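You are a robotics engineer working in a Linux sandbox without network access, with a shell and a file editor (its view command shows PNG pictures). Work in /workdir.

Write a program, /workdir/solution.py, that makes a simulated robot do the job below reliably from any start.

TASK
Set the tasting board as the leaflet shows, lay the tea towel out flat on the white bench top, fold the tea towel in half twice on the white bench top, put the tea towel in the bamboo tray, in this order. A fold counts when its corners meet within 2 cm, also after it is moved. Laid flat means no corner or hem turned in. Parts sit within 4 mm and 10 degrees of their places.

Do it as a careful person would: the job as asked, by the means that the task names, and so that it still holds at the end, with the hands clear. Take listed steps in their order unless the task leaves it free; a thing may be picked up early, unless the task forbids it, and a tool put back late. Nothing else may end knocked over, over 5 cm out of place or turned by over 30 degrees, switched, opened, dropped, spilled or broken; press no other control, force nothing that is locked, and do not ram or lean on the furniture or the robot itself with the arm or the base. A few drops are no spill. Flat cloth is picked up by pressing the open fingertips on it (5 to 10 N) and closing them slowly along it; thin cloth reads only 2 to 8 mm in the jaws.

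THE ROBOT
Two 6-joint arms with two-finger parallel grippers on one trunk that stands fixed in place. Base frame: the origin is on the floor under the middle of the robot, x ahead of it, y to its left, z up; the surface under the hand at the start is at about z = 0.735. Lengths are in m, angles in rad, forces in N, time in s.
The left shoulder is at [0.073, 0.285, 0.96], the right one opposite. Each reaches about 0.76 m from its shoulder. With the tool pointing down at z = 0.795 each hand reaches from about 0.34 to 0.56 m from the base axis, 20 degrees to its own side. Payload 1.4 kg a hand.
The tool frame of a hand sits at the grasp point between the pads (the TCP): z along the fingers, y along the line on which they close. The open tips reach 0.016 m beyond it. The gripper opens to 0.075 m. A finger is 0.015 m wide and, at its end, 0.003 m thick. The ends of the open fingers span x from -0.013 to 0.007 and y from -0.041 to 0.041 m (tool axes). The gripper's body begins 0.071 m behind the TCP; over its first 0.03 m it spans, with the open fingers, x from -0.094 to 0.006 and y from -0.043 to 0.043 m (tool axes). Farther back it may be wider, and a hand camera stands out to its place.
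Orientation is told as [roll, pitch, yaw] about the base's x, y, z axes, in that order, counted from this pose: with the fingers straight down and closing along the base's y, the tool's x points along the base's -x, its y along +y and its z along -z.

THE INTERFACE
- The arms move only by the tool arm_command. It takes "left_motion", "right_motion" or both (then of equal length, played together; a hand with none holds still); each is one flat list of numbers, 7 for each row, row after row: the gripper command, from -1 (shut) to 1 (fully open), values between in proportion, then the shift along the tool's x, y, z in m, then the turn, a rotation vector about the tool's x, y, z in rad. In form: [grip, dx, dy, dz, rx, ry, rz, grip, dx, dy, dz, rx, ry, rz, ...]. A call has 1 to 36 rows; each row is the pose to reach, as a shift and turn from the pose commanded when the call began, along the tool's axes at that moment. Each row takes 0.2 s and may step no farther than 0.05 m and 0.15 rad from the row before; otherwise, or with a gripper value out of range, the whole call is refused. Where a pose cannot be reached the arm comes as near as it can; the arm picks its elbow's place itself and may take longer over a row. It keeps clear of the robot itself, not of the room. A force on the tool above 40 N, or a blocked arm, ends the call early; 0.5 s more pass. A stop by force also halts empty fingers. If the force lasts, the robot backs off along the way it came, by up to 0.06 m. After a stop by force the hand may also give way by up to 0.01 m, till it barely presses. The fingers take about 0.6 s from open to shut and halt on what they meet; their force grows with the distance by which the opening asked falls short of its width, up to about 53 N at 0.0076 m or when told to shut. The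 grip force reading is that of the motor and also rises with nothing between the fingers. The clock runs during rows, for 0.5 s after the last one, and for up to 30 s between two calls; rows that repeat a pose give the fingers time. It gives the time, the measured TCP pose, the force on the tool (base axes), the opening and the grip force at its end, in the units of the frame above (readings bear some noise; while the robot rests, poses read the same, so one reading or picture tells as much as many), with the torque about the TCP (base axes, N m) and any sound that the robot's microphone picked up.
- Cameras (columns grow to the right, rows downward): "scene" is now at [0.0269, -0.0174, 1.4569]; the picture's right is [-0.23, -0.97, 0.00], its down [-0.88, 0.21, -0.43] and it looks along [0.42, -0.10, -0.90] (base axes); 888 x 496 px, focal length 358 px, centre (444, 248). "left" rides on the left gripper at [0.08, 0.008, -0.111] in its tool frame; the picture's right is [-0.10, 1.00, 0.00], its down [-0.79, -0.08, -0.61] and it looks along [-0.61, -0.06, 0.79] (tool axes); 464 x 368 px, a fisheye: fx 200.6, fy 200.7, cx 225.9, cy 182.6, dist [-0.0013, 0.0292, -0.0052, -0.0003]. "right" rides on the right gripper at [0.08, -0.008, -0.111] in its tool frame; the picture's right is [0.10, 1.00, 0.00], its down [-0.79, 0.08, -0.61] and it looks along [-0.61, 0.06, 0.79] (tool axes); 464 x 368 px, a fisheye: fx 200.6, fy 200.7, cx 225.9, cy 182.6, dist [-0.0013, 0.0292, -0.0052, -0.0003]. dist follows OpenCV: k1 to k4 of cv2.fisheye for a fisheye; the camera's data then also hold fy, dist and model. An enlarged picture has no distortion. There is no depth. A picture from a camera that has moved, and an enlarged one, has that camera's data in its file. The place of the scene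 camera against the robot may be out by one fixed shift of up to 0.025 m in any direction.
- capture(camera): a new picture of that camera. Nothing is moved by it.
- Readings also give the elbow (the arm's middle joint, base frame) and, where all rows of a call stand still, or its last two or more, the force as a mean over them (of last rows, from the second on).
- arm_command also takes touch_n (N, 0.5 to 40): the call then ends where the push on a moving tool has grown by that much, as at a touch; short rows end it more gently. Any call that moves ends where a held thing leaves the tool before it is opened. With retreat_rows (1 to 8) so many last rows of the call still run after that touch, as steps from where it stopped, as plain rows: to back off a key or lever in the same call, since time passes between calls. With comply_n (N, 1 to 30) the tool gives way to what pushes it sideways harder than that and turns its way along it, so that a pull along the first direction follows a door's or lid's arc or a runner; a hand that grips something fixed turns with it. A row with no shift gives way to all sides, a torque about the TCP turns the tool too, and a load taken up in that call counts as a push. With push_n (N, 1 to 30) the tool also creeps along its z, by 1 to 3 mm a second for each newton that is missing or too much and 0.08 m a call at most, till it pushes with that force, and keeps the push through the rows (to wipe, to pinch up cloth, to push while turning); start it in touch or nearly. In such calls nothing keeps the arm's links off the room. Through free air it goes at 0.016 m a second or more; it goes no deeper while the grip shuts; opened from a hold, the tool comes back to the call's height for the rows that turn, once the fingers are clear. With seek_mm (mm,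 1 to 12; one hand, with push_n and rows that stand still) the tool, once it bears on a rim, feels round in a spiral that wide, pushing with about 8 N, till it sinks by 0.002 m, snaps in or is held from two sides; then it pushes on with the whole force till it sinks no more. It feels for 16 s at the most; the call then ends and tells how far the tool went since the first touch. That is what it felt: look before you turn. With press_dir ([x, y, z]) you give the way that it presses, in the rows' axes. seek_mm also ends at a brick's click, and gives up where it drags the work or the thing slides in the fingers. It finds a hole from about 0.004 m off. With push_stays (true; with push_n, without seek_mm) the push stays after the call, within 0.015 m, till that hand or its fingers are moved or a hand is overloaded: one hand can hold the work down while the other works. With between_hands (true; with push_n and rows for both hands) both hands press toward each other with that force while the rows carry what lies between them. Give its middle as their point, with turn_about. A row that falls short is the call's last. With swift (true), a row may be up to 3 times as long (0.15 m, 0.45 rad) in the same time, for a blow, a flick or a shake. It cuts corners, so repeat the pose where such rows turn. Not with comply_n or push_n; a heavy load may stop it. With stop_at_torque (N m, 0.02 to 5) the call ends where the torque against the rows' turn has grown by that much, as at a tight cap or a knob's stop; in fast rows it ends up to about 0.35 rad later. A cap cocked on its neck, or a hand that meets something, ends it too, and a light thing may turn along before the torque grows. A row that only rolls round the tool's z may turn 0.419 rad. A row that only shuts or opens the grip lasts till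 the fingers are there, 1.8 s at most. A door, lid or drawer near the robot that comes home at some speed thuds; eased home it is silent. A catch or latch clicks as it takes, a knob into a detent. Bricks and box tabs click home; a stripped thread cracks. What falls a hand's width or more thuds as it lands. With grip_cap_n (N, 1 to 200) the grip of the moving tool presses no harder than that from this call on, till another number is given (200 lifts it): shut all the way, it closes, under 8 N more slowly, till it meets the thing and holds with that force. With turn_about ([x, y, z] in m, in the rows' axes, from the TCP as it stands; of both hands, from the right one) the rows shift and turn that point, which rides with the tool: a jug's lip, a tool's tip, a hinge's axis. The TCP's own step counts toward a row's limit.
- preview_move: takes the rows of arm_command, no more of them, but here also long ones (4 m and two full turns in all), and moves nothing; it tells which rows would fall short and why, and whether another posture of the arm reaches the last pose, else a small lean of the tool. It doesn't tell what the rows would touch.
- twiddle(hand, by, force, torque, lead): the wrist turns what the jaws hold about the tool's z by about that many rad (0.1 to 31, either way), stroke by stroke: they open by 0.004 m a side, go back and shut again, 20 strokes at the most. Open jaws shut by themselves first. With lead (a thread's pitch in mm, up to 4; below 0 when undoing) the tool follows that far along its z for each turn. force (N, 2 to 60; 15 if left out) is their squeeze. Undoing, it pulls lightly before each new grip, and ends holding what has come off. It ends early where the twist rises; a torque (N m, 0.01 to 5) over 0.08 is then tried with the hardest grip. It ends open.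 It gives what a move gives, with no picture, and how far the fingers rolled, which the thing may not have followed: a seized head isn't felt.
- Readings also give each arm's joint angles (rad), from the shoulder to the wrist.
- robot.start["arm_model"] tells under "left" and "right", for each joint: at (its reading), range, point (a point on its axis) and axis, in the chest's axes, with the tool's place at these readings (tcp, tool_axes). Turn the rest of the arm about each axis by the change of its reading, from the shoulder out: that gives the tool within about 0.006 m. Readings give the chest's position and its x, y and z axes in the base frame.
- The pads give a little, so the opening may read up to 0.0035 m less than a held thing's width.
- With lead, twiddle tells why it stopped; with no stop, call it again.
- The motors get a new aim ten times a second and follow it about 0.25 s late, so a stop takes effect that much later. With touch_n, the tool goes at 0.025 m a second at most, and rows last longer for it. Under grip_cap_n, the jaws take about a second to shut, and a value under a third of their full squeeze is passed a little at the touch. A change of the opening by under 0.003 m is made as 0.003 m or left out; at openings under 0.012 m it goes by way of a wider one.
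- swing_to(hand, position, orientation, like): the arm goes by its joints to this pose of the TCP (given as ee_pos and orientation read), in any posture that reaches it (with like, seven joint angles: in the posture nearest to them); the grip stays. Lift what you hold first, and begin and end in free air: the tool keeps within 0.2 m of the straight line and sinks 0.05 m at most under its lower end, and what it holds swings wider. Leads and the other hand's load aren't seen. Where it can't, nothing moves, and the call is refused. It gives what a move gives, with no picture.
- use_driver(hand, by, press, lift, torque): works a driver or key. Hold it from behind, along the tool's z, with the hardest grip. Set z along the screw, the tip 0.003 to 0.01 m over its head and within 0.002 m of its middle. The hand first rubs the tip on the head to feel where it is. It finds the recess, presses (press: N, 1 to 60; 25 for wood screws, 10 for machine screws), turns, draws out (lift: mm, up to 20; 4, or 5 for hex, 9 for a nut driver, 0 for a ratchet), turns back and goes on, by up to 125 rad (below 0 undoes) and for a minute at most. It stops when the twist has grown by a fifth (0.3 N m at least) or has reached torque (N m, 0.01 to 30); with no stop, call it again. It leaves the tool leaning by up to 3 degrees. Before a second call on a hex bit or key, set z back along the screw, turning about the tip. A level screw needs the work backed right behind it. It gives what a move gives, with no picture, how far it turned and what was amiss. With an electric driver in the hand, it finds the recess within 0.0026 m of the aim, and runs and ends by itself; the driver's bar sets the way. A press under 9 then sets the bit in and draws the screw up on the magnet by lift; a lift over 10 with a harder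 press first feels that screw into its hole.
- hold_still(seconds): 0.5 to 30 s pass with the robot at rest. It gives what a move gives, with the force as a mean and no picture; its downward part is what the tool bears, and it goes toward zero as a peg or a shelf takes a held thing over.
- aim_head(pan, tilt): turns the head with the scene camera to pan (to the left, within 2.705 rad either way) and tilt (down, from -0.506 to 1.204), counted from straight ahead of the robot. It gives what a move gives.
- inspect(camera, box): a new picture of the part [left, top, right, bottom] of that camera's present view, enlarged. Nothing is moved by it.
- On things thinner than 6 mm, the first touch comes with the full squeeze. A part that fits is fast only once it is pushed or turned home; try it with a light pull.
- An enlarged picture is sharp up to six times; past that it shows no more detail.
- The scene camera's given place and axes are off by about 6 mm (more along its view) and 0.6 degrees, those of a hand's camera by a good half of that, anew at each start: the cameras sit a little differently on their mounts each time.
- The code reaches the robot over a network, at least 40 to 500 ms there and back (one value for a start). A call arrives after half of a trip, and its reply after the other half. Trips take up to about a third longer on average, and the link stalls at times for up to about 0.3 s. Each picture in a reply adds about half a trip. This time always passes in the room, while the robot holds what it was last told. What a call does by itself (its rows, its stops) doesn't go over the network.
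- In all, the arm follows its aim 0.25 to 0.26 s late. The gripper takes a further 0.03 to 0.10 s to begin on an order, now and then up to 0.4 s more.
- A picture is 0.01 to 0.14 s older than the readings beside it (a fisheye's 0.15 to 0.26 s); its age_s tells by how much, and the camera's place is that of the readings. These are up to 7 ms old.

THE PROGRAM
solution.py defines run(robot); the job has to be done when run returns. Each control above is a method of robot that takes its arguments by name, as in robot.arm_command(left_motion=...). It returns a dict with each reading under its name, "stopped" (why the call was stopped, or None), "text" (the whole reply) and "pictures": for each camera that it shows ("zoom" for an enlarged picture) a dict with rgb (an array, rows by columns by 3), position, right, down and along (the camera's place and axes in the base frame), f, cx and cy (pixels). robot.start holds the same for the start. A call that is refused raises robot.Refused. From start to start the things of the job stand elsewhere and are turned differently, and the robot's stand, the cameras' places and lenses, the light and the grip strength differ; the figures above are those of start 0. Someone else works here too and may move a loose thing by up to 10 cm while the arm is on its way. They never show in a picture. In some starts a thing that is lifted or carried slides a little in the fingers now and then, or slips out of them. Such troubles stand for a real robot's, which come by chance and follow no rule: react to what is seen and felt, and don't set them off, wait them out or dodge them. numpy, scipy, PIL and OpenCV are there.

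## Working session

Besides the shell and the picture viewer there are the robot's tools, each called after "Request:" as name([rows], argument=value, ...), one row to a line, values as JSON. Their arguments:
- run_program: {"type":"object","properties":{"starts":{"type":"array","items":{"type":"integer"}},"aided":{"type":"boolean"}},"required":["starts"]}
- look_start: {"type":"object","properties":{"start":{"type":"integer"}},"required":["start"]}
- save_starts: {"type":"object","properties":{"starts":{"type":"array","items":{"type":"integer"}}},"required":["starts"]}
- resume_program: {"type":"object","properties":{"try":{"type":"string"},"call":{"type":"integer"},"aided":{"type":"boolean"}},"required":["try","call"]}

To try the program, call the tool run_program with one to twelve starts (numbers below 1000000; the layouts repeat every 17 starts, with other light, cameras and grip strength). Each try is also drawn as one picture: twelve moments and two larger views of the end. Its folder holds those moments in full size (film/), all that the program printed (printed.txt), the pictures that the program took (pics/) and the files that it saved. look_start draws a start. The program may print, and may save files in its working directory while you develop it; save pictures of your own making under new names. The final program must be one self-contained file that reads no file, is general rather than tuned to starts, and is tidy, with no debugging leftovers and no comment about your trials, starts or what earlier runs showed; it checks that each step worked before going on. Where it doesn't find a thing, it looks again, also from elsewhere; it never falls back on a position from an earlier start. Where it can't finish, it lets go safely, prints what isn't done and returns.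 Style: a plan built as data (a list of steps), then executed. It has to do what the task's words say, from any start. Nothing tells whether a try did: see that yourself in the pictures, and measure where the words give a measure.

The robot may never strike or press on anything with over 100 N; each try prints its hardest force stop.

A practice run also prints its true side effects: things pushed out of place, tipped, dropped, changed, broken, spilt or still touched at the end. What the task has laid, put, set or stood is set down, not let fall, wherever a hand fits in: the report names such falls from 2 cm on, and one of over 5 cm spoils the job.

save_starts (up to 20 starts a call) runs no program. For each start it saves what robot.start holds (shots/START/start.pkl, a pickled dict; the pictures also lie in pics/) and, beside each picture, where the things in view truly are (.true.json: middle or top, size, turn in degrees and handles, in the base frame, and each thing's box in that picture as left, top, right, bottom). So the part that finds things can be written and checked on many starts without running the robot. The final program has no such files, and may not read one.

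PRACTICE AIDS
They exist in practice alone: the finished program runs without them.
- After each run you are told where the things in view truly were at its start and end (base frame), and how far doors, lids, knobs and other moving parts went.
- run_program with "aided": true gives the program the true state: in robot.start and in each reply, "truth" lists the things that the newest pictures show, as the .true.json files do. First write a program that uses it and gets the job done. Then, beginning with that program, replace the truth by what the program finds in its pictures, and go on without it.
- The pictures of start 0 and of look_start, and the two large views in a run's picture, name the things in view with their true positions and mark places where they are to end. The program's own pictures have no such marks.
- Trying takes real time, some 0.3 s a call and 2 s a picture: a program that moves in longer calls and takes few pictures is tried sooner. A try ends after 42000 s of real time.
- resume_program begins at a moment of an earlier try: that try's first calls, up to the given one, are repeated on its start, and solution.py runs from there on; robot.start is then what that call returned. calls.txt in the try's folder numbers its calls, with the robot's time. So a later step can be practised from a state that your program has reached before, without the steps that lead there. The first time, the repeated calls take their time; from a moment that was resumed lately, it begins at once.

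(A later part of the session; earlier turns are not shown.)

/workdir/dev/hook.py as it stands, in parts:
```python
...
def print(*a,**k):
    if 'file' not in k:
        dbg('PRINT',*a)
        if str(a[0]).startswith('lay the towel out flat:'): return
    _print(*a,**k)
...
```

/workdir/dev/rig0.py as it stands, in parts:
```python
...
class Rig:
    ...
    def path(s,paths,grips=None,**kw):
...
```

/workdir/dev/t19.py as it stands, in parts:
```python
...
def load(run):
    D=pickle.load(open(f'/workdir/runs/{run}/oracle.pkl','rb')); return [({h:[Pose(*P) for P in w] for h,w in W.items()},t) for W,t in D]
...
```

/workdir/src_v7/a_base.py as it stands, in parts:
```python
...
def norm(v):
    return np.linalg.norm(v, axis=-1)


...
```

```bash
cd /workdir; cat src/j_towel.py src/h_cloth.py
```

```text
# ---------------------------------------------------------------- laying the towel out flat

INSET = 0.011  # how far inside the towel's edge the fingertips stand
CORNER_OPENING, HEM_OPENING = 0.048, 0.043
DIP = 0.02  # how much the hand tilts so that the finger which gathers the cloth bears on it
STRIP = 0.024  # how far from the hem the outer fingers stand when the towel is taken by it
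SWEEP = 0.07  # the pace at which a hanging hem meets the bench, so that it bends away behind even if it is curled
LEAST_APART = 0.16  # how far the hands keep apart while the towel hangs from them
FAR_SIDE, NEAR_SIDE = 1, 3


def look_at_towel(job, layers=1):
    view = job.survey()
    points = cloth_points(view, job.bench)
    close = job.rig.zoom("scene", view, np.concatenate([points + 0.03 * way for way in (*np.eye(3), *-np.eye(3))]))
    dbg("TRUE", "look")
    return Cloth(close, points, BENCH_Z + 0.001 * layers)


def border_of(corners):
    return np.concatenate([np.linspace(a, b, 6, endpoint=False) for a, b in zip(corners, np.roll(corners, -1, 0))])


def choose_place(job):
    """The pose for the flat towel that has the most room round it and its corners in easy reach."""
    room, half = Room(job.blocks()), TOWEL_SIDE / 2
    rim = border_of(SQUARE * half)
    run_up = np.linspace([half + 0.07, -half], [half + 0.07, half], 6)

    def cost(place):
        border, corners = place(lifted(rim, 0.0)), place(lifted(SQUARE * half, 0.0))
        reach = norm((corners - [shoulder(hand) for hand in ("right", "right", "left", "left")])[:, :2])
        shortfalls = [0.08 - room.distance(border).min(), 0.04 - room.distance(place(lifted(run_up, 0.0))).min(),
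                      0.06 + beyond_edge(job.bench, BENCH_HALF, corners).max(), 0.3 - corners[:, 0].min(),
                      reach.max() - 0.52, 0.1 * abs(place.yaw)]
        return np.maximum(shortfalls, 0) ** 2 @ [1.5, 0.5, 2, 1, 1, 1]

    return min((upright([x, y, BENCH_Z], yaw) for x in np.arange(0.36, 0.52, 0.01) for y in np.arange(-0.2, 0.4, 0.015)
                for yaw in np.arange(-4, 5) * 0.1), key=cost)


def corner_nips(cloth, opening, point, along_edge, along_side):
    """The nips with the outer finger in a corner, from the directions of the edge to be held and of the other one."""
    outer, nips, side = cloth.inset(point, INSET), [], np.sign(cross(along_edge, along_side))
    for angle in np.arange(-1, 8) * np.pi / 12 + 0.05:
        inward = heading(bearing(along_edge) + side * angle)
        if cloth.depth_at(outer + np.outer([0.5, 1], opening * inward)).min() > 0.6 * INSET:
            nips.append(Nip(outer + opening / 2 * inward, -inward, opening, 0.9 * abs(angle - np.pi / 4), opening / 2, DIP))
    return nips


def pair_worth(cloth, a, b):
    """How likely two corners, b next along the outline from a, are the ends of one hem."""
    apart = norm(a.point - b.point)
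    length = min(apart / TOWEL_SIDE, 1.0) if apart < 1.12 * TOWEL_SIDE else 0.3
    return (a.trust + 0.1) * (b.trust + 0.1) * length / (1 + min(cloth.bow(a, b) / 0.04, 1.5))


def choose_corners(job, cloth, opening, doubt):
    """Pinches at the two corners that promise to open the towel most; None if no two are in reach.

    Doubt mixes the choice up."""
    corners = [corner._replace(trust=corner.trust * math.exp(doubt * job.chance.normal())) for corner in cloth.corners()]
    pairs = sorted(itertools.permutations(corners, 2), key=lambda pair: -pair_worth(cloth, *pair))
    best = (0.0, None)
    for a, b in pairs[:14]:
        worth = pair_worth(cloth, a, b)
        if worth < best[0]:
            break
        nips = [corner_nips(cloth, opening, a.point, a.ahead, a.back), corner_nips(cloth, opening, b.point, b.back, b.ahead)]
        for hands, edge in ((("left", "right"), a.point - b.point), (("right", "left"), b.point - a.point)):
            turn = abs(wrap(bearing(edge) - np.pi / 2))
            pinches = plan_pinches(job, dict(zip(hands, nips))) if turn < 1.75 else None
            merit = worth * np.clip(ease_of(pinches) + 0.5 - 0.25 * turn, 0.05, 1.0)
            if pinches and merit > best[0] and can_pinch(job, pinches):
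                best = (merit, pinches, a.trust, b.trust)
    dbg("pair", best[0], *best[2:], *[(h, p.nip.spot.round(3).tolist(), round(tool_yaw(p.tool), 2), round(p.ease, 2)) for h, p in (best[1] or {}).items()])
    return best[1]


def bring_round(job, cloth):
    """Slides the towel to its place, and turns its most promising hem toward the robot."""
    pairs = list(itertools.permutations(cloth.corners(), 2))
    a, b = max(pairs, key=lambda pair: pair_worth(cloth, *pair)) if pairs else (None, None)
    turn = np.clip(wrap(job.place.yaw + np.pi / 2 - bearing(a.point - b.point)), -1.4, 1.4) if pairs else 0.0
    turn += 0.3 * job.chance.normal()
    slide_towel(job, cloth, 3, [(share * turn, job.place.p[:2]) for share in (1.0, 0.8)])


def held_edge(points):
    """The middle between the hands' points, and the way from the right one to the left one."""
    return (points["left"] + points["right"]) / 2, (points["left"] - points["right"])[:2]


def side_by_side(job, middles, edge, axes):
    """Ways for the hands that hold the ends of an edge; they turn toward parallel where they would come too close."""
    room, ways = Room(job.blocks(tray_open=True)), {hand: [] for hand in SIDES}
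    toe = {hand: wrap(bearing(R[:, 1]) - bearing(edge)) for hand, R in axes.items()}
    for middle in middles:
        trials = ({hand: holding_at(job, room, hand, middle + side / 2 * at(edge, 0), rot(-UP * share * toe[hand]) @ axes[hand])[1]
                   for hand, side in SIDES.items()} for share in (0.0, 0.25, 0.5, 0.75, 1.0))
        tried = []
        for poses in trials:
            tried.append((arms_gap(poses, HOLDING_BALLS), poses))
            if tried[-1][0] > 0.008:
                break
        for hand, pose in max(tried, key=lambda trial: trial[0])[1].items():
            ways[hand].append(pose)
    return ways


def lift_by_edge(job, pinches, high, turn):
    """Lifts the held edge till its middle is at a point, turning it on the way; gives the hands' axes there."""
    middle, edge = held_edge({hand: tips_of(job.rig.pose(hand)) for hand in SIDES})
    ways = {hand: [] for hand in SIDES}
    for share, rise in ((0.05, 0.25), (0.25, 0.6), (0.6, 0.9), (1.0, 1.0)):
        spin, point = rot(UP * turn * share), middle + (high - middle) * [share, share, rise]
        apart = max(norm(edge), min(norm(edge) + 0.12 * rise, LEAST_APART))
        step = side_by_side(job, [point], spin @ at(apart * unit(edge), 0), {hand: spin @ pinches[hand].tool.R for hand in SIDES})
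        ways = {hand: way + step[hand] for hand, way in ways.items()}
    haul(job, ways)
    return {hand: way[-1].R for hand, way in ways.items()}


def hang_up(job, cloth, pinches):
    """Lifts the towel by two corners and stretches it between them over its place.

    Gives the turn that this took, and how far the hands are apart."""
    rig, place = job.rig, job.place
    pinch(job, cloth, pinches, 7.0, 0.005)
    _, edge = held_edge({hand: tips_of(rig.pose(hand)) for hand in SIDES})
    turn, high = wrap(bearing(place.R[:, 1]) - bearing(edge)), at(place.p, BENCH_Z + 1.08 * TOWEL_SIDE)
    axes, apart = lift_by_edge(job, pinches, high, turn), max(norm(edge), LEAST_APART)
    for wanted in np.arange(apart + 0.012, 1.4 * TOWEL_SIDE, 0.02):
        haul(job, side_by_side(job, [high], wanted * place.R[:, 1], axes), pace=0.01)
        apart = norm(tips_of(rig.pose("left")) - tips_of(rig.pose("right")))
        if wanted - apart > 0.012:
            break
    dbg("TRUE", "hung", apart)
    return turn, max(apart - 0.003, LEAST_APART)


def trail_down(job, pinches, turn, apart, goal, way, length):
    """Lays the hanging towel down, going this way, till the fingertips are at a goal with so much of it behind them."""
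    room, end = Room(job.blocks()), goal[2] - BENCH_Z
    axes = {hand: rot(UP * turn) @ tool_axes(tool_yaw(pinches[hand].tool), 0.1) for hand in SIDES}
    for run_up in length + np.arange(0.065, 0.01, -0.01):
        steps = ((run_up, length + 0.035), (run_up - 0.1, length - 0.035), (0.45 * length + 0.01, 0.45 * length + 0.01),
                 (0.04, end + 0.015), (0.0, end))
        ways = side_by_side(job, [at(goal - back * way, BENCH_Z + rise) for back, rise in steps], apart * job.place.R[:, 1], axes)
        if min(room.gap(poses[0], HOLDING_BALLS) for poses in ways.values()) > 0.012:
            break
    haul(job, {hand: poses[:1] for hand, poses in ways.items()}, pace=0.02)
    job.rig.grip(SIDES, 0.0, rows=5)
    dbg("TRUE", "ready", [job.rig.pose(h).R[:, 2].round(2).tolist() for h in SIDES])
    haul(job, {hand: poses[1:] for hand, poses in ways.items()}, pace=[SWEEP, 0.045, 0.035, 0.02], turn=0.25)
    dbg("TRUE", "laid")


def lay_out(job, cloth, pinches, inset):
    """Lifts the towel by two corners, so far inside them, and lays it down again with the same face up."""
    middle, edge = held_edge({hand: each.nip.spot for hand, each in pinches.items()})
    way, opening = job.place.R[:, 0] * np.sign(cross(edge, cloth.middle - middle)), pinches["left"].nip.opening
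    turn, apart = hang_up(job, cloth, pinches)
    outward = np.mean([rot(UP * turn) @ at(each.nip.way, 0) for each in pinches.values()], 0)
    length = TOWEL_SIDE - inset - opening * np.clip(outward @ way, 0, 1)
    goal = job.place.p + (length - TOWEL_SIDE / 2 - 0.015) * way + (inset + 0.01) * UP
    trail_down(job, pinches, turn, apart, goal, way, length)
    smooth_out(job, SIDES, opening, 0.015 * way[:2])


def hem_pinches(job, cloth, square):
    """Pinches at both ends of the near hem that close across it, and how far the outer fingers are from it."""
    middles, hem = middles_of(square), unit(square[3] - square[0])
    out = unit(middles[NEAR_SIDE] - middles[FAR_SIDE])
    for inset in (STRIP, STRIP + 0.014):
        spot = cloth.edge_toward(square.mean(0), out) - (inset + HEM_OPENING / 2) * out
        reach = {hand: min(norm(cloth.edge_toward(finger, side * hem) - finger)
                           for finger in spot + np.outer([-0.5, 0.5], HEM_OPENING * out)) for hand, side in SIDES.items()}
        nips = {hand: [Nip(spot + (reach[hand] - by) * side * hem, out, HEM_OPENING, 15 * (by - INSET), HEM_OPENING / 2, DIP)
                       for by in (INSET, INSET + 0.015)] for hand, side in SIDES.items()}
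        pinches = checked_pinches(job, nips) if min(reach.values()) > 0.11 else None
        if pinches:
            return pinches, inset
    return None, None


def turn_over(job, cloth, pinches, inset):
    """Lifts the towel by its near hem and lays it down the other way up, so that what was tucked under lies on top."""
    way, length = job.place.R[:, 0], TOWEL_SIDE - inset - HEM_OPENING
    near = job.place(lifted(SQUARE[[0, 3]] * TOWEL_SIDE / 2, 0.0))
    closer = np.clip(min(-0.01 - beyond_edge(job.bench, BENCH_HALF, near).max(), near[:, 0].min() - 0.255), 0, 0.06)
    goal = job.place.p + (length - TOWEL_SIDE / 2 - closer) * way + 0.009 * UP
    trail_down(job, pinches, *hang_up(job, cloth, pinches), goal, way, length)
    release(job, {hand: 0.02 * way for hand in SIDES}, 0.02)


def iron(job, cloth, gap):
    """Pins the towel with one finger, strokes outward over a curled-up corner with the other and presses it flat."""
    rig, wide, narrow = job.rig, 0.072, 0.012
    end = gap.point - (gap.size - V["beyond"]) * gap.way
    nips = [Nip(end - wide / 2 * way, way, wide, abs(angle), (wide - narrow) / 2, -V["skim"])
            for angle in (-0.3, 0.0, 0.3) for way in [heading(bearing(gap.way) + angle)]]
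    pinches = max((checked_pinches(job, {hand: nips}) for hand in SIDES), key=ease_of)
    for hand, (ease, nip, tool) in (pinches or {}).items():
        start = nip._replace(spot=nip.spot - nip.slide * nip.way, opening=narrow)
        press_on(job, cloth, {hand: Pinch(ease, start, when_shut(nip, tool))}, 6.0, 0.005)
        sweep(rig, {hand: nip.slide * nip.way}, wide, 12)
        dbg("TRUE", "stroked", job.hand_view(hand) and 0)
        now = rig.pose(hand)
        rig.move({hand: [tips_at(tips_of(now), rot(at((V["skim"] + 0.04) * across(nip.way), 0)) @ now.R)]}, turn=0.03, press=7.0)
        rig.call("hold_still", seconds=V["hold"])
        dbg("TRUE", "ironed", job.hand_view(hand) and 0)
        dbg("TRUE", "off", push_on(rig, {hand: [rig.pose(hand).shifted(0.03 * UP)]}), job.hand_view(hand) and 0)
        lift_off(job, [hand])


def lies_flat(gaps, leeway):
    """Whether none of these gaps tells of a corner or a hem that is turned in."""
    return all(gap.size < 0.011 + leeway and gap.cut < 0.009 + leeway for gap in gaps)


def spread(job):
    """Lays the towel out flat: by two corners till it is open, then by a hem, over and back, till nothing is turned in."""
    job.survey()
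    for hand in SIDES:
        tune(job, hand)
    job.folds, last = [], None
    for attempt in range(20):
        cloth = look_at_towel(job)
        job.place, pinches, action = choose_place(job), None, lay_out if last is turn_over else turn_over
        if cloth.area > (0.65 if last is turn_over else 0.8) * TOWEL_SIDE ** 2:
            square = cloth.square(job.place.yaw, FAR_SIDE if last is turn_over else None)
            gaps = cloth.gaps(square)
            dbg("GAPS", last and last.__name__, *[f"{g.size * 1e3:.0f}/{g.cut * 1e3:.0f}" for g in gaps], cloth.area / TOWEL_SIDE ** 2)
            if lies_flat(gaps, min(0.0003 * attempt, 0.003)):
                return
            if max(gap.size for gap in gaps) < (0.1 if last is turn_over else 0.06):
                pinches, inset = hem_pinches(job, cloth, square)
        if not pinches:
            action, pinches, inset = lay_out, choose_corners(job, cloth, V["openings"][attempt % 2], 0.1 * min(attempt, 4)), INSET
        dbg("LAY", action.__name__, inset if pinches else "bring round")
        if pinches:
            action(job, cloth, pinches, inset)
        else:
            bring_round(job, cloth)
        last = action
    raise Trouble("the towel doesn't come out flat")


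def put_cloth_down(job, hands):
    """Lowers whatever these hands still hold of the towel onto the bench, and lets it go."""
    rig = job.rig
    holding = [hand for hand in hands if rig.width(hand) > 0.35 * LAYER and rig.pose(hand).p[2] > BENCH_Z + 0.05]
    if len(holding) == 1:
        empty = OTHER[holding[0]]
        rig.grip([empty], 0.036)
        job.park([empty])
    if holding:
        tips = {hand: tips_of(rig.pose(hand)) for hand in holding}
        middle = sum(tips.values()) / len(tips)
        over = at(job.place.p + 0.05 * job.place.R[:, 0], max(middle[2], BENCH_Z + 0.1))
        down = at(job.place.p - 0.07 * job.place.R[:, 0], BENCH_Z + 0.02)
        points = {hand: [p + at(tip - middle, 0) for p in (over, (over + down) / 2, down)] for hand, tip in tips.items()}
        push_on(rig, along(job, points, {hand: tool_axes(tool_yaw(rig.pose(hand)), 0.1) for hand in holding}))
    holding = holding or hands
    if all(hand in job.outer and rig.pose(hand).p[2] < BENCH_Z + 0.06 for hand in holding):
        smooth_out(job, holding, HEM_OPENING, np.zeros(2))
    else:
        release(job, {hand: np.zeros(2) for hand in holding}, 0.036)
# ---------------------------------------------------------------- seeing the towel

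TOWEL_SIDE = 0.292
SQUARE = np.array([[-1, -1], [1, -1], [1, 1], [-1, 1]])  # near right, far right, far left, near left

# Where the towel falls short of lying flat: the point that it should reach, the way out to there, how far that is,
# and how much of a corner's tip is missing.
Gap = namedtuple("Gap", "point way size cut")
# A point of the towel's outline, the directions of its two legs, and how much it looks like a corner of the hem.
Corner = namedtuple("Corner", "point back ahead trust index")


def cloth_points(view, bench):
    """The places on the bench that the towel covers in a picture by the scene camera."""
    chart = Chart(WORK_MIDDLE, 0.75, 0.004)
    mask = (chart.draw(view, is_cloth(view)) > 0.5) & (beyond_edge(bench, BENCH_HALF, chart.points) < 0.02)
    found = blobs(closed(opened(mask, 1), 3), 0.003 / chart.cell ** 2)
    if not found:
        raise Trouble("the tea towel isn't in view")
    return chart.points[found[0]]


def fit_line(points):
    """The middle of points, the direction of their line from the first to the last, and their spread about it."""
    middle = points.mean(0)
    _, spread, axes = np.linalg.svd(points - middle, full_matrices=False)
    return middle, axes[0] * np.sign(axes[0] @ (points[-1] - points[0])), spread[1] / math.sqrt(len(points))


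def cross(a, b):
    return a[..., 0] * b[..., 1] - a[..., 1] * b[..., 0]


class Cloth:
    """The towel in an enlarged picture, drawn from above. line: its outline, counterclockwise, 1 mm a step."""

    def __init__(self, view, points, z=BENCH_Z + 0.001):
        low, high = points.min(0), points.max(0)
        self.chart = chart = Chart((low + high) / 2, (high - low).max() / 2 + 0.04, 0.001, z)
        teal = chart.draw(view, np.maximum(view.teal, 0))
        self.mask = ndimage.binary_fill_holes(blobs(teal > 0.4 * np.median(teal[opened(teal > 0.05, 2)]), 100)[0])
        self.shade = np.log(chart.draw(view, view.light) + 0.02)
        self.depth = ndimage.distance_transform_edt(self.mask).astype(np.float32) * chart.cell
        self.area = self.mask.sum() * chart.cell ** 2
        self.middle = chart.points[self.mask].mean(0)[:2]
        line = ndimage.gaussian_filter1d(chart.place(outline(self.mask)), 1.2, axis=0, mode="wrap")
        if cv2.contourArea(line.astype(np.float32), True) < 0:
            line = line[::-1]
        run = np.concatenate([[0], np.cumsum(norm(np.roll(line, -1, 0) - line))])
        steps = np.arange(0, run[-1], 0.001)
        self.line = np.stack([np.interp(steps, run[:-1], column, period=run[-1]) for column in line.T], 1)

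    def inset(self, point, depth):
        """The nearest place to a point that lies so far inside the outline."""
        places = self.chart.points[np.abs(self.depth - depth) < self.chart.cell][:, :2]
        return places[np.argmin(norm(places - point))]

    def depth_at(self, points):
        return self.chart.read(self.depth, points)

    def edge_toward(self, point, way):
        """Where the outline is met, going this way from a point inside it."""
        points = point + np.outer(np.arange(0, TOWEL_SIDE, 0.0005), way)
        return points[np.argmax(self.depth_at(points) < 0.0005)]

    def stretch(self, first, last):
        """The outline's points from one index to another."""
        return self.line[np.arange(first, last, 1 if last > first else -1) % len(self.line)]

    def corners(self):
        """The points where the outline turns sharply outward."""
        back, ahead = (unit(np.roll(self.line, k, 0) - self.line) for k in (10, -10))
        angles = np.arctan2(cross(ahead, back), np.sum(ahead * back, 1)) % (2 * np.pi)
        sharpest = (angles == ndimage.minimum_filter1d(angles, 25, mode="wrap")) & (angles < 2.5)
        return [max((self.corner_at(index, *legs) for legs in itertools.permutations((30, 30, 12), 2)), key=lambda c: c.trust)
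                for index in np.flatnonzero(sharpest)]

    def corner_at(self, index, behind, before):
        """A hem's corner is square and sharp, has straight legs and lies flat, so that it is evenly lit."""
        a, back, bent_a = fit_line(self.stretch(index - 3, index - behind))
        b, ahead, bent_b = fit_line(self.stretch(index + 3, index + before))
        tip = self.line[index]
        angle = math.atan2(cross(ahead, back), ahead @ back)
        meeting = a + back * cross(b - a, ahead) / cross(back, ahead) if 0.3 < angle < 2.6 else tip + 0.01
        wedge = np.linspace(0.25e-3, 1e-3, 8)
        shade = self.chart.read(self.shade, tip + wedge[:, None, None] * behind * back + wedge[:, None] * before * ahead)
        flaws = np.array([(angle - np.pi / 2) / 0.2, (bent_a + bent_b) / 0.0014, norm(meeting - tip) / 0.003,
                          shade.std() / 0.06, float(behind != before)])
        return Corner(meeting if norm(meeting - tip) < 0.004 else tip, back, ahead, 1 / (1 + flaws @ flaws / 2), index)

    def bow(self, a, b):
        """How far the outline from one corner on to another strays from the straight line between them."""
        points = self.stretch(a.index, a.index + (b.index - a.index) % len(self.line))
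        return np.abs(cross(points - a.point, unit(b.point - a.point))).max()

    def edge_near(self, point, reach):
        """The outline round a point, with that point as its origin."""
        along = lifted(unit(np.roll(self.line, -3, 0) - np.roll(self.line, 3, 0)), 0.0)
        edge = Edge(lifted(self.line - point[:2], 0.0), along, np.cross(along, UP), "teal", 0.03)
        return part_of(edge, (norm(edge.points) < reach) & (np.arange(len(along)) % 3 == 0))

    def box(self):
        """The smallest rectangle round the outline: its corners, counterclockwise."""
        corners = cv2.boxPoints(cv2.minAreaRect(self.line.astype(np.float32))).astype(float)
        return corners if cv2.contourArea(corners.astype(np.float32), True) > 0 else corners[::-1]

    def quad(self):
        """The corners, counterclockwise, where the lines along the outline's four sides meet."""
        box, lines = self.box(), []
        for a, b in zip(box, np.roll(box, -1, 0)):
            share, inset = (self.line - a) @ (b - a) / norm(b - a) ** 2, cross(unit(b - a), self.line - a)
            points = self.line[(np.abs(share - 0.5) < 0.38) & (inset < 0.03)].astype(np.float32)
            fit = cv2.fitLine(points, cv2.DIST_L1, 0, 1e-5, 1e-4)[:, 0] if len(points) > 20 else [*unit(b - a), *a]
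            lines.append(np.reshape(fit, (2, 2)).astype(float))
        return np.array([p + u * cross(q - p, v) / cross(u, v) for (u, p), (v, q) in zip(np.roll(lines, 1, 0), lines)])

    def square(self, yaw, turned_in=None):
        """The corners that the towel would have if it lay flat, in the order of SQUARE for a heading near yaw.

        turned_in is the number of a side whose hem is known to be turned in."""
        points, box = self.line[::5], self.box()
        yaw += wrap(4 * (bearing(box[1] - box[0]) - yaw)) / 4

        def corners(values):
            turn, shear = yaw + 5 * values[2], 3 * values[3]
            return values[:2] + TOWEL_SIDE / 2 * SQUARE @ [heading(turn + shear), heading(turn + np.pi / 2 - shear)]

        def cost(values):
            outside = -insets(corners(values), points)
            touch = np.exp(-(outside.max(0) / 0.004) ** 2) * (outside.argmax(0) != turned_in)
            return (np.clip(outside.max(0) / 0.004 - 0.5, 0, 3) ** 2 - touch).mean() + (values[3] / 0.05) ** 2

        starts = [np.append(box[np.argmax(box @ offset)] - offset, [0, 0]) for offset in corners(np.zeros(4))]
        fits = [minimize(cost, start, method="Nelder-Mead", options={
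            "initial_simplex": start + 0.005 * np.eye(5, 4), "xatol": 2e-4, "fatol": 1e-3}) for start in starts]
        return corners(min(fits, key=lambda fit: fit.fun).x)

    def gaps(self, square):
        """The gaps at the four corners of a square, then at the middles of its sides."""
        gaps, sides = [], unit(np.roll(square, -1, 0) - square)
        for number, point in enumerate([*square, *middles_of(square)]):
            nearest, out = self.line[np.argmin(norm(self.line - point))], unit(point - square.mean(0))
            size, cut = norm(point - nearest) * (self.depth_at(point) < 0.0005), 0.0
            if number < 4:
                axes = np.array([sides[number - 1], -sides[number]])
                reached = (self.line[norm(self.line - nearest) < 0.03] @ axes.T).max(0)
                cut = self.misses([np.linalg.solve(axes, reached)])[0]
            gaps.append(Gap(point, unit(point - nearest + 0.012 * out), size, cut))
        return gaps

    def misses(self, points):
        """How far points lie from the outline."""
        return norm(np.asarray(points)[:, None] - self.line).min(1)


def sides_of(polygon):
    return norm(np.roll(polygon, -1, 0) - polygon)


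def middles_of(polygon):
    return (polygon + np.roll(polygon, -1, 0)) / 2


def insets(polygon, points):
    """How far points lie inside each side of a counterclockwise polygon."""
    return cross(unit(np.roll(polygon, -1, 0) - polygon)[:, None], points - polygon[:, None])
```

```bash
cd /workdir; cat src/b_arm.py
```

```text
# ---------------------------------------------------------------- the arms

SIDES = {"left": 1.0, "right": -1.0}
OTHER = {"left": "right", "right": "left"}
JOINT_LOW = np.array([-2.583, -1.536, 0.035, -1.536, 0.035, -2.059])
JOINT_HIGH = np.array([3.019, 2.059, 3.054, 1.536, 3.107, 2.059])
JOINT_STIFFNESS = np.array([80.0, 80.0, 80.0, 10.0, 10.0, 10.0])
JOINT_DRAG = np.array([0.004, 0.013, 0.011, 0.007, 0.006, 0.006])  # how far friction holds a joint back
UPPER_ARM, FOREARM, FOREARM_BEND = 0.264, math.hypot(0.06, 0.245), math.atan2(0.06, 0.245)
FULL_OPENING, TIP = 0.075, 0.016
FALLS_SHORT = re.compile(r"(left|right) hand out of reach.*?row (\d+).*?short by ([\d.]+) m")
# Balls (x, y, z, radius) in the tool's axes that the robot keeps off its own body.
HULL = np.array([[0.083, 0, -0.135, 0.019], [-0.011, 0.039, -0.045, 0.03], [-0.011, -0.039, -0.045, 0.03],
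                 [-0.07, 0.017, -0.079, 0.05], [-0.07, -0.017, -0.079, 0.05], [-0.044, 0, -0.168, 0.059]])


def shoulder(hand):
    return np.array([0.06, 0.3 * SIDES[hand], 0.96])


def joints_for(hand, pose):
    """The elbow-up joint angles for a pose of the tool; out of reach, those of the stretched arm."""
    side, x, z = SIDES[hand], pose.R[:, 0], pose.R[:, 2]
    wrist = pose.p - 0.1664 * z - 0.044 * x - shoulder(hand)
    swing = bearing(wrist)
    c, s = math.cos(swing), math.sin(swing)
    pitch = math.atan2(z[0] * c + z[1] * s, z[2]) % (2 * math.pi)
    out = wrist[0] * c + wrist[1] * s - 0.074 * math.sin(pitch) - 0.02
    up = wrist[2] - 0.074 * math.cos(pitch)
    cosine = (out * out + up * up - UPPER_ARM ** 2 - FOREARM ** 2) / (2 * UPPER_ARM * FOREARM)
    bend = math.acos(min(max(cosine, -1), 1))
    lift = math.atan2(out, up) - math.atan2(FOREARM * math.sin(bend), UPPER_ARM + FOREARM * math.cos(bend))
    elbow = bend + FOREARM_BEND
    axis = np.array([c * math.cos(pitch), s * math.cos(pitch), -math.sin(pitch)])
    return np.array([-side * swing, lift, elbow, wrap(pitch - lift - elbow),
                     math.acos(min(max(side * (z[0] * s - z[1] * c), -1), 1)),
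                     side * math.atan2(axis @ pose.R[:, 1], axis @ x)])


def slack(hand, pose):
    """How easily an arm takes a pose: 0 at the end of its reach or of a joint's range, 1 and more with ease."""
    q = joints_for(hand, pose)
    spare = (UPPER_ARM + FOREARM) * (1 - math.cos((q[2] - FOREARM_BEND) / 2))
    return min((q - JOINT_LOW).min() / 0.2, (JOINT_HIGH - q).min() / 0.2, (spare - 0.004) / 0.03)


def body_gap(hand, pose):
    """How far a hand is from where the robot would stop it short of its base or the arm's mount."""
    points = pose(HULL[:, :3])
    outside = np.abs(points - [0, 0, 0.5]) - [0.16, 0.43, 0.372]
    base = norm(np.maximum(outside, 0)) + np.minimum(outside.max(-1), 0)
    mount = np.hypot(norm((points - shoulder(hand))[:, :2]), np.maximum(points[:, 2] - 1.0, 0)) - 0.059
    return (np.minimum(base, mount) - HULL[:, 3]).min()


def arm_at(hand, q):
    """The tool's pose, the joints' places and the joints' axes at these angles."""
    s = SIDES[hand]
    points = np.array([[0.06, 0.3 * s, 0.92], [0.08, 0.3 * s, 0.96], [0.08, 0.3 * s, 1.224], [0.02, 0.3 * s, 1.469],
                       [0.02, 0.3 * s, 1.543], [0.02, 0.3 * s, 1.543], [0.064, 0.1336 * s, 1.543]])
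    axes = np.array([[0, 0, -s], [0, 1, 0], [0, 1, 0], [0, 1, 0], [-s, 0, 0], [0, 1, 0]])
    R = np.array([[1, 0, 0], [0, 0, -s], [0, s, 0]])
    for j in range(6):
        turn = rot(axes[j] * q[j])
        points[j + 1:] = (points[j + 1:] - points[j]) @ turn.T + points[j]
        axes[j + 1:] = axes[j + 1:] @ turn.T
        R = turn @ R
    return Pose(points[6], R), points[:6], axes


def wrist_axes(hand, pose):
    """The directions about which the wrist's three joints turn the tool."""
    z = pose.R[:, 2]
    pitch = at(across(heading(bearing(pose([-0.044, 0, -0.1664]) - shoulder(hand)))), 0)
    return np.array([pitch, unit(np.cross(pitch, z)), z])


def wind_up(hand, q, force):
    """The joints' extra lead that makes the tool press with this force."""
    tool, points, axes = arm_at(hand, q)
    return np.cross(axes, tool.p - points) @ force / JOINT_STIFFNESS


def rows_between(a, b, pace, turn):
    return max(1, math.ceil(norm(b.p - a.p) / pace), math.ceil(norm(rotvec(a.R.T @ b.R)) / turn))


class Stopped(Trouble):
    """The robot ended a move early."""


class Rig:
    """The robot, with moves that make up for the friction in its soft joints and for its readings' errors.

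    Poses are as the scene camera has the room; readings and aims are as the robot has them."""

    def __init__(self, robot):
        self.robot = robot
        self.state = dict(robot.start)
        self.aim = {hand: self.reading(hand) for hand in SIDES}
        self.opening = {hand: self.width(hand) for hand in SIDES}
        self.drag = {hand: np.zeros(6) for hand in SIDES}
        self.offset = {hand: np.zeros(3) for hand in SIDES}
        self.twist = {hand: np.zeros(3) for hand in SIDES}
        self.friction = {hand: JOINT_DRAG for hand in SIDES}
        self.unsure = set()  # the hands whose aims the robot may have changed
        self.camera_shift = {camera: np.zeros(3) for camera in ("scene", *SIDES)}

    def call(self, tool, **arguments):
        try:
            reply = getattr(self.robot, tool)(**arguments)
        except self.robot.Refused as refusal:
            raise Trouble(f"{tool} was refused: {refusal}") from None
        self.state.update(reply)
        return reply

    def reading(self, hand):
        turn = Rotation.from_euler("xyz", self.state[hand + "_orientation"]).as_matrix()
        return Pose(np.array(self.state[hand + "_ee_pos"], float), turn @ TOOL_DOWN)

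    def wrist_error(self, hand, reading):
        return rot(self.twist[hand] @ wrist_axes(hand, reading))

    def pose(self, hand):
        reading = self.reading(hand)
        return Pose(reading.p + self.offset[hand], self.wrist_error(hand, reading) @ reading.R)

    def as_read(self, hand, pose):
        reading = pose
        for _ in range(2):
            reading = Pose(pose.p - self.offset[hand], self.wrist_error(hand, reading).T @ pose.R)
        return reading

    def slack(self, hand, pose):
        pose = self.as_read(hand, pose)
        return min(slack(hand, pose), (body_gap(hand, pose) - 0.012) / 0.015)

    def can_go(self, routes):
        """Whether the robot would take the hands through these poses together."""
        legs, motions = max(map(len, routes.values())), {}
        for hand, way in routes.items():
            poses = [way[min(leg, len(way) - 1)] for leg in np.unique(np.linspace(0, legs - 1, 36).round().astype(int))]
            turn, rows = np.zeros(3), []
            for step in (self.aim[hand].inverse() @ self.as_read(hand, pose) for pose in poses):
                short = rotvec(step.R)
                turn = min(short, short - 2 * np.pi * unit(short), key=lambda each: norm(each - turn))
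                rows += [0.0, *step.p, *turn]
            motions[hand + "_motion"] = floats(rows)
        try:
            text = self.robot.preview_move(**motions)["text"]
            dbg("PREVIEW", text[:300] if "fall short" in text else "ok")
            return "fall short" not in text
        except self.robot.Refused:
            return True

    def width(self, hand):
        return self.state[hand + "_gripper_width"]

    def elbow_up(self, hand):
        """Whether the arm stands in the posture that the moves here reckon with."""
        angles = np.delete(self.state[hand + "_joint angles"], 2)
        return np.abs(angles - joints_for(hand, self.reading(hand))).max() < 0.15

    def lead(self, hand):
        return joints_for(hand, self.aim[hand]) - joints_for(hand, self.reading(hand))

    def view(self, camera, picture, white=None):
        view = View(picture, white, self.camera_shift[camera])
        if camera in SIDES:
            view.pose = self.pose(camera) @ self.reading(camera).inverse() @ view.pose
        return view

    def look(self, camera):
        if camera in SIDES:
            self.call("hold_still", seconds=0.5)
        return self.view(camera, self.call("capture", camera=camera)["pictures"][camera])

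    def zoom(self, camera, view, points):
        reply = self.call("inspect", camera=camera, box=view.box_round(points))
        return self.view(camera, reply["pictures"]["zoom"], view.white)

    def shift_camera(self, camera, views, by):
        """Corrects a camera's given place, for these views and from now on."""
        self.camera_shift[camera] = self.camera_shift[camera] + views[0].pose.R.T @ by
        for view in views:
            view.pose = view.pose.shifted(by)

    def register(self, hand, views, seen, known):
        """Corrects a hand's pose and its camera's views so that a thing seen by it is where it is known to be."""
        change = known @ seen.inverse()
        tool, reading = change @ self.pose(hand), self.reading(hand)
        self.offset[hand] = tool.p - reading.p
        self.twist[hand] = np.linalg.solve(wrist_axes(hand, reading).T, rotvec(tool.R @ reading.R.T))
        for view in views:
            view.pose = change @ view.pose

    def swing(self, hand, pose):
        pose = self.as_read(hand, pose)
        angles = Rotation.from_matrix(pose.R @ TOOL_DOWN).as_euler("xyz")
        like = np.insert(joints_for(hand, pose), 2, 0.0)
        reply = self.call("swing_to", hand=hand, position=floats(pose.p), orientation=floats(angles), like=floats(like))
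        self.aim[hand] = self.reading(hand) if reply["stopped"] else pose
        self.drag[hand] = np.clip(self.lead(hand), -JOINT_DRAG, JOINT_DRAG)
        if reply["stopped"]:
            raise Stopped(reply["stopped"])
        self.unsure.discard(hand)

    def play(self, rows, **options):
        """Sends rows of (aim, opening) to one hand or both; goes on past a row that the robot misses by a little."""
        while any(rows.values()):
            motions = {}
            for hand in rows:
                steps = [(self.aim[hand].inverse() @ aim, opening) for aim, opening in rows[hand][:36]]
                motions[hand + "_motion"] = floats(
                    v for step, opening in steps
                    for v in (np.clip(2 * opening / FULL_OPENING - 1, -1, 1), *step.p, *rotvec(step.R)))
            reply = self.call("arm_command", **motions, **options)
            short = {hand: (int(row), float(by)) for hand, row, by in FALLS_SHORT.findall(reply["text"])}
            count = min([len(steps)] + [row for row, _ in short.values()])
            failure = reply["stopped"] or next((f"the {hand} hand's way is out of reach" for hand in short
                                                if short[hand][1] > 0.012), None)
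            for hand in rows:
                before = rows[hand][count - 2][0] if count > 1 else self.aim[hand]
                aim, self.opening[hand] = rows[hand][count - 1]
                if hand in short:
                    aim = aim.toward(before, min(short[hand][1] / max(norm(aim.p - before.p), 1e-4), 1.0))
                self.aim[hand] = self.reading(hand) if failure else aim
            if failure or short:
                self.unsure.update(rows)
            if failure:
                raise Stopped(failure)
            rows = self.spaced({hand: each[count:] for hand, each in rows.items()}, options.get("swift", False))

    def move(self, routes, opening=None, pace=0.03, turn=0.11, press=0.0, then_press=0.0):
        """Takes hands from where they are through poses; they may press down all the way, or at its end.

        The pace, in m a row, may be given for each leg."""
        legs = range(max(map(len, routes.values())))
        paces = np.broadcast_to(pace, len(legs))
        routes = {hand: [self.reading(hand)] + [self.as_read(hand, way[min(leg, len(way) - 1)]) for leg in legs]
                  for hand, way in routes.items()}
        counts = [max(rows_between(*way[leg:leg + 2], paces[leg], turn) for way in routes.values()) for leg in legs]
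        rows = {}
        for hand, way in routes.items():
            poses = [way[leg].toward(way[leg + 1], (k + 1) / counts[leg]) for leg in legs for k in range(counts[leg])]
            q, drag, aims = joints_for(hand, way[0]), self.drag[hand], []
            for pose in poses:
                last, q = q, joints_for(hand, pose)
                drag = np.clip(drag + 8 * (q - last), -JOINT_DRAG, JOINT_DRAG)
                aims.append(self.ahead(hand, pose, drag + wind_up(hand, q, -press * UP) if press else drag))
            if then_press:
                aims.append(self.ahead(hand, poses[-1], drag + wind_up(hand, q, -then_press * UP)))
            self.drag[hand] = drag
            goal = self.opening[hand] if opening is None else opening
            rows[hand] = list(zip(aims, np.linspace(self.opening[hand], goal, len(aims) + 1)[1:]))
        swift = bool(paces.max() > 0.05)
        self.play(self.spaced(rows, swift), **({"swift": True} if swift else {}))

    @staticmethod
    def ahead(hand, pose, lead):
        """The aim that lies ahead of a pose by these joint angles."""
        q = joints_for(hand, pose)
        return arm_at(hand, q + lead)[0] @ (arm_at(hand, q)[0].inverse() @ pose)

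    def spaced(self, rows, swift=False):
        """The rows, with more put in where a step would be too long."""
        result, last = {hand: [] for hand in rows}, {hand: self.aim[hand] for hand in rows}
        longest = np.array([0.049, 0.148]) * (3 if swift else 1)
        for row in zip(*rows.values()):
            count = max(rows_between(last[hand], aim, *longest) for hand, (aim, _) in zip(rows, row))
            for hand, (aim, opening) in zip(rows, row):
                result[hand] += [(last[hand].toward(aim, (k + 1) / count), opening) for k in range(count)]
                last[hand] = aim
        return result

    def settle(self, hand, pose, sink=False, press=0.0):
        """Backs a hand off and brings it down onto a pose close by; with sink, it only goes on down, and may press.

        Each joint turns the same way every time, so that its friction and play repeat."""
        pose = self.as_read(hand, pose)
        rise = joints_for(hand, pose.shifted(0.007 * UP)) - joints_for(hand, pose)
        way = np.where(rise < -1e-5, -1.0, 1.0)
        lead, back = -way * self.friction[hand], rise + 0.006 * way
        if sink:
            aims = [self.ahead(hand, self.reading(hand).toward(pose, share), lead) for share in (0.25, 0.5, 0.75, 1)]
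            if press:
                aims.append(self.ahead(hand, pose, lead + wind_up(hand, joints_for(hand, pose), -press * UP)))
        else:
            leads = [back + 1.5 * way * JOINT_DRAG] * 2 + [lead + share * back for share in (1, 0.6, 0.3, 0)]
            aims = [self.ahead(hand, pose, each) for each in leads]
        self.play(self.spaced({hand: [(aim, self.opening[hand]) for aim in aims]}))
        self.drag[hand] = -way * JOINT_DRAG
        if not sink:
            felt = np.clip(-way * self.lead(hand), -0.03, 0.045)
            self.friction[hand] = 0.35 * self.friction[hand] + 0.65 * felt

    def grip(self, hands, opening, rows=1, **options):
        self.play({hand: [(self.aim[hand], w) for w in np.linspace(self.opening[hand], opening, rows + 1)[1:]]
                   for hand in hands}, **options)
```

```bash
cd /workdir/dev; cat hook.py | head -80; cat ed.py; cat > t50.py <<'E'
import sys,pickle,glob,numpy as np
sys.path.insert(0,'/workdir/dev')
def show(M):
    f=lambda a:' '.join('%3d'%v for v in np.round(a*1000).astype(int))
    idx=[i for i,m in enumerate(M) if m['tag']=='hung']
    for i in idx:
        j=max(k for k in range(i) if M[k]['tag']=='pressed'); p=M[j]
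        if not any(m['tag']=='out' for m in M[i:i+6]): continue
        L,R=[np.array(p['tools'][h][0]) for h in('left','right')]
        if np.linalg.norm(L-R)>0.22: continue
        line=(L-R)[:2]/np.linalg.norm((L-R)[:2]); u=np.array([line[1],-line[0]])
        C=p['C']; s=(C[:,:2]-L[:2])@u; order=sorted(range(4),key=lambda k:(s[k]>0,-C[k,2]))
        print(' order near-top near-bot far-top far-bot; along',f(s[order]),'| line',f(((C[:,:2]-L[:2])@line)[order]),'z',f(C[order,2]-.735))
        for m in M[j+1:i+7]:
            D=(m['C']-C)[order]
            if m['tag'] in('gathered','shut','lifted','closing'): print('  %-8s'%m['tag'],'in',f(D[:,:2]@u*[1,1,-1,-1]),'| line',f(D[:,:2]@line),'w',f(np.array(list(m['w'].values()))*10))
            elif m['tag'] in('hung','ready','laid','opened','out','look'):
                l=(np.array(m['tools']['left'][0])-m['tools']['right'][0])[:2]
                if m['tag'] in('hung','ready','laid'): l2=l/np.linalg.norm(l); u2=np.array([l2[1],-l2[0]])
                E=(m['C']-m['C'].mean(0))[order]
                print('  %-8s'%m['tag'],'u ',f(E[:,:2]@u2),'| line',f(E[:,:2]@l2),'z',f(E[:,2]),'w',f(np.array(list(m['w'].values()))*10))
                if m['tag']=='look': break
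if __name__=='__main__':
    for r in sys.argv[1:]:
        for d in sorted(glob.glob(f'/workdir/runs/{r}*')):
            try: M=pickle.load(open(d+'/marks.pkl','rb'))
            except Exception: continue
            print(d.split('/')[-1]); show(M)
E
python3 t50.py 037_start208 037_start217 040 041 042
```

```text
import time as _time, pickle as _pickle, traceback as _tb
np.set_printoptions(precision=3,suppress=True,linewidth=200)
_log=open('dbg.txt','w'); _S=dict(n=0,rig=None,t0=_time.time(),views=[])
def _towel():
    t=[x for x in _S.get('truth') or [] if x['name']=='tea towel' and 'own_corners' in x]; return t[0] if t else None
def dbg(*a):
    if a and isinstance(a[0],str) and a[0]=='TRUE':
        t=_towel(); r=_S['rig']
        if not t: return
        C=np.array(t['own_corners']); _S.setdefault('marks',[]).append(dict(n=_S['n'],tag=a[1],C=C,open=t.get('lies_open'),top=t['top_z'],tools={h:tuple(r.pose(h)) for h in SIDES},w={h:r.width(h) for h in SIDES}))
        a=a+(t.get('lies_open'),t['top_z'],(C*1000).round().astype(int).tolist(),*[(h[0],(tips_of(r.pose(h))*1000).round().astype(int).tolist(),round(r.width(h)*1000,1)) for h in SIDES if r.pose(h).p[0]>0.1])
    r=_S['rig']; t=r.state.get('clock',0) if r else 0
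    print(f"{_S['n']:4d} {t:6.1f}",*[np.round(x,4) if isinstance(x,(float,np.ndarray,np.floating)) else x for x in a],file=_log,flush=True)
_call=Rig.call
def _c(self,tool,**k):
    _S['rig']=self; r=_call(self,tool,**k); _S['n']+=1
    if tool=='arm_command':
        _S.setdefault('calls',[]).append(dict(n=_S['n'],k=k,aim={h:tuple(self.aim[h]) for h in SIDES},st={a:b for a,b in r.items() if a not in('pictures','truth')}))
        if r['stopped'] or 'out of reach' in r['text']: dbg('STOP',(r['stopped'] or '')[:80],*[(h[0],self.pose(h).p.round(3).tolist(),r[h+'_contact_force']) for h in SIDES],'gap %.3f'%arms_gap({h:self.reading(h) for h in SIDES},hand_balls(0.03)))
    if r.get('truth') is not None: _S['truth']=r['truth']
    return r
Rig.call=_c
_view=Rig.view
def _v(self,camera,picture,white=None):
    v=_view(self,camera,picture,white)
    _S['views'].append(dict(n=_S['n'],cam=camera,pic={k:(cv2.imencode('.png',x)[1] if k=='rgb' else x) for k,x in picture.items()},white=v.white,pose=tuple(v.pose),truth=_S.get('truth'),tools={h:tuple(self.pose(h)) for h in SIDES},state={k:x for k,x in self.state.items() if k not in('pictures','text','truth','arm_model')}))
    return v
Rig.view=_v
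_print=print
def print(*a,**k):
    if 'file' not in k:
        dbg('PRINT',*a)
        if str(a[0]).startswith('lay the towel out flat:'): return
    _print(*a,**k)
_run=run
def run(robot):
    try: globals().get('main',_run)(robot)
    except Exception:
        dbg(_tb.format_exc()); _print(_tb.format_exc()[-600:])
    finally:
        _pickle.dump(_S['views'],open('views.pkl','wb')); _pickle.dump(_S.get('marks',[]),open('marks.pkl','wb')); _pickle.dump(_S.get('calls',[]),open('calls.pkl','wb')); _print('real',int(_time.time()-_S['t0']),'clock',_S['rig'].state.get('clock'),'calls',_S['n'])
def edit(p,*pairs):
    p='/workdir/'+p; s=open(p).read()
    for a,b in pairs:
        assert s.count(a)==1,(p,a[:60],s.count(a))
        s=s.replace(a,b)
    open(p,'w').write(s)
def cut(p,a,b,new=''):
    p='/workdir/'+p; s=open(p).read(); i=s.index(a); j=s.index(b,i) if b else len(s); open(p,'w').write(s[:i]+new+s[j:])
037_start208
 order near-top near-bot far-top far-bot; along -140 -146 144 141 | line -136 -136 -132 -126 z   3   1   2   1
  shut     in  50  34  30  29 | line  -3  -2  -2  -2 w  37  36
  lifted   in  48  33  31  30 | line  -5  -3   0   0 w  37  36
  hung     u  -15  -8  11  11 | line  -5  -1  -1   7 z  12  -5  -1  -4 w  37  36
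  ready    u  -17  -8  12  13 | line  -9  -1   1   9 z  10  -9   0  -3 w  36  36
  laid     u  -18   4   6   7 | line  -8  -1   2   7 z   0  -1   4  -2 w  36  36
  opened   u  -17   5   5   7 | line  -8   0   2   7 z   0  -1   4  -2 w 143 139
  out      u  -17   5   3   8 | line  -8  -1   1   7 z  -1  -2   4  -2 w 143 139
  look     u  -17   5   3   8 | line  -8  -1   1   7 z  -1  -2   4  -2 w 143 139
037_start217
 order near-top near-bot far-top far-bot; along -145 -148 147 144 | line   6   9   9   9 z  10   1   3   1
  shut     in  28  23  30  19 | line  -4  -6  -2  -9 w  34  38
  lifted   in  24  19  35  24 | line  -4  -6  -5 -11 w  34  38
  hung     u  -23  -3   8  17 | line   2  -1   9 -11 z   9  -8  10 -11 w  34  38
  ready    u  -44   3  17  23 | line  -4  -3  13  -7 z   9 -13  13  -9 w  34  36
  laid     u  -10   7  -8  10 | line   9  -4   7 -11 z  -4   2  -3   6 w  35  38
  opened   u  -10   8  -8  11 | line   9  -5   7 -11 z  -4   1  -3   6 w 138 135
  out      u  -10   8  -8  11 | line   9  -5   7 -11 z  -4   2  -3   6 w 138 135
  look     u  -10   8  -8  11 | line   9  -5   7 -11 z  -4   2  -3   6 w 138 135
040_start208
 order near-top near-bot far-top far-bot; along -140 -146 144 141 | line -137 -138 -135 -130 z   3   1   3   1
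  gathered in  25  25  23  23 | line  -3  -3   1   1 w 235 213
  shut     in  24  18  31  30 | line  -4   0  -9  -9 w  36  44
  lifted   in  36  29  30  29 | line  -4  -1 -12 -12 w  29  44
  hung     u   -8  -7   8   7 | line   8  11 -11  -8 z   1 -17   9   7 w  29  44
  ready    u  -10  -7   9   9 | line   7   9  -8  -7 z   1 -17  10   7 w  29  44
  laid     u   -6  16  -6  -4 | line   8  12 -12  -9 z  -2  -1   4  -2 w  29  44
  opened   u   -6  16  -6  -4 | line   9  13 -12  -9 z  -2  -1   3  -2 w 139 138
  out      u   -6  16  -6  -4 | line   9  12 -12  -8 z  -2  -1   3  -2 w 139 138
041_start208
 order near-top near-bot far-top far-bot; along -137 -143 147 144 | line -137 -137 -138 -132 z   3   1   2   1
  gathered in  23  23  23  23 | line  -1  -2   2   2 w 224 235
  shut     in  36  28  32  31 | line -10 -10  -5  -5 w  32  70
  lifted   in  53  44  31  30 | line -15 -15  -6  -6 w  32  68
  hung     u   -5  -5   6   4 | line   5  10 -12  -4 z  13  -7  -2  -4 w  32  68
  ready    u   -5  -2   4   3 | line   8  13 -15  -5 z  14  -9  -1  -5 w  32  66
  laid     u  -19   7   4   8 | line   3  17 -13  -6 z  -1  -1   2  -1 w  32  37
  opened   u  -19   6   5   9 | line   3  17 -13  -6 z  -1  -1   2  -1 w 138 138
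  out      u  -18   8   2   7 | line   5  16 -14  -7 z  -1  -1   2  -1 w 138 138
042_start208
 order near-top near-bot far-top far-bot; along -147 -153 137 135 | line -136 -136 -140 -135 z   3   1   3   1
  gathered in  26  27  20  20 | line  -4  -5   5   5 w 233 231
  shut     in  39  41  48  21 | line  -9 -12  -8  10 w  34  37
  lifted   in  52  54  48  20 | line  -9 -12  -9   9 w  34  37
  hung     u  -10  -7   8   9 | line   2   2 -11   7 z  -1  -8  12  -4 w  34  37
  ready    u  -13 -10  11  12 | line   2   1 -11   8 z  -3  -9  13  -3 w  34  37
  laid     u   -4   7  -9   7 | line   2   3 -11   5 z  -5  -2   4   3 w  32  37
  opened   u   -5   6  -9   7 | line   2   3 -11   6 z  -4  -1   4   3 w 143 145
  out      u   -5   6  -9   7 | line   2   3 -11   6 z  -4  -1   4   3 w 143 145
```

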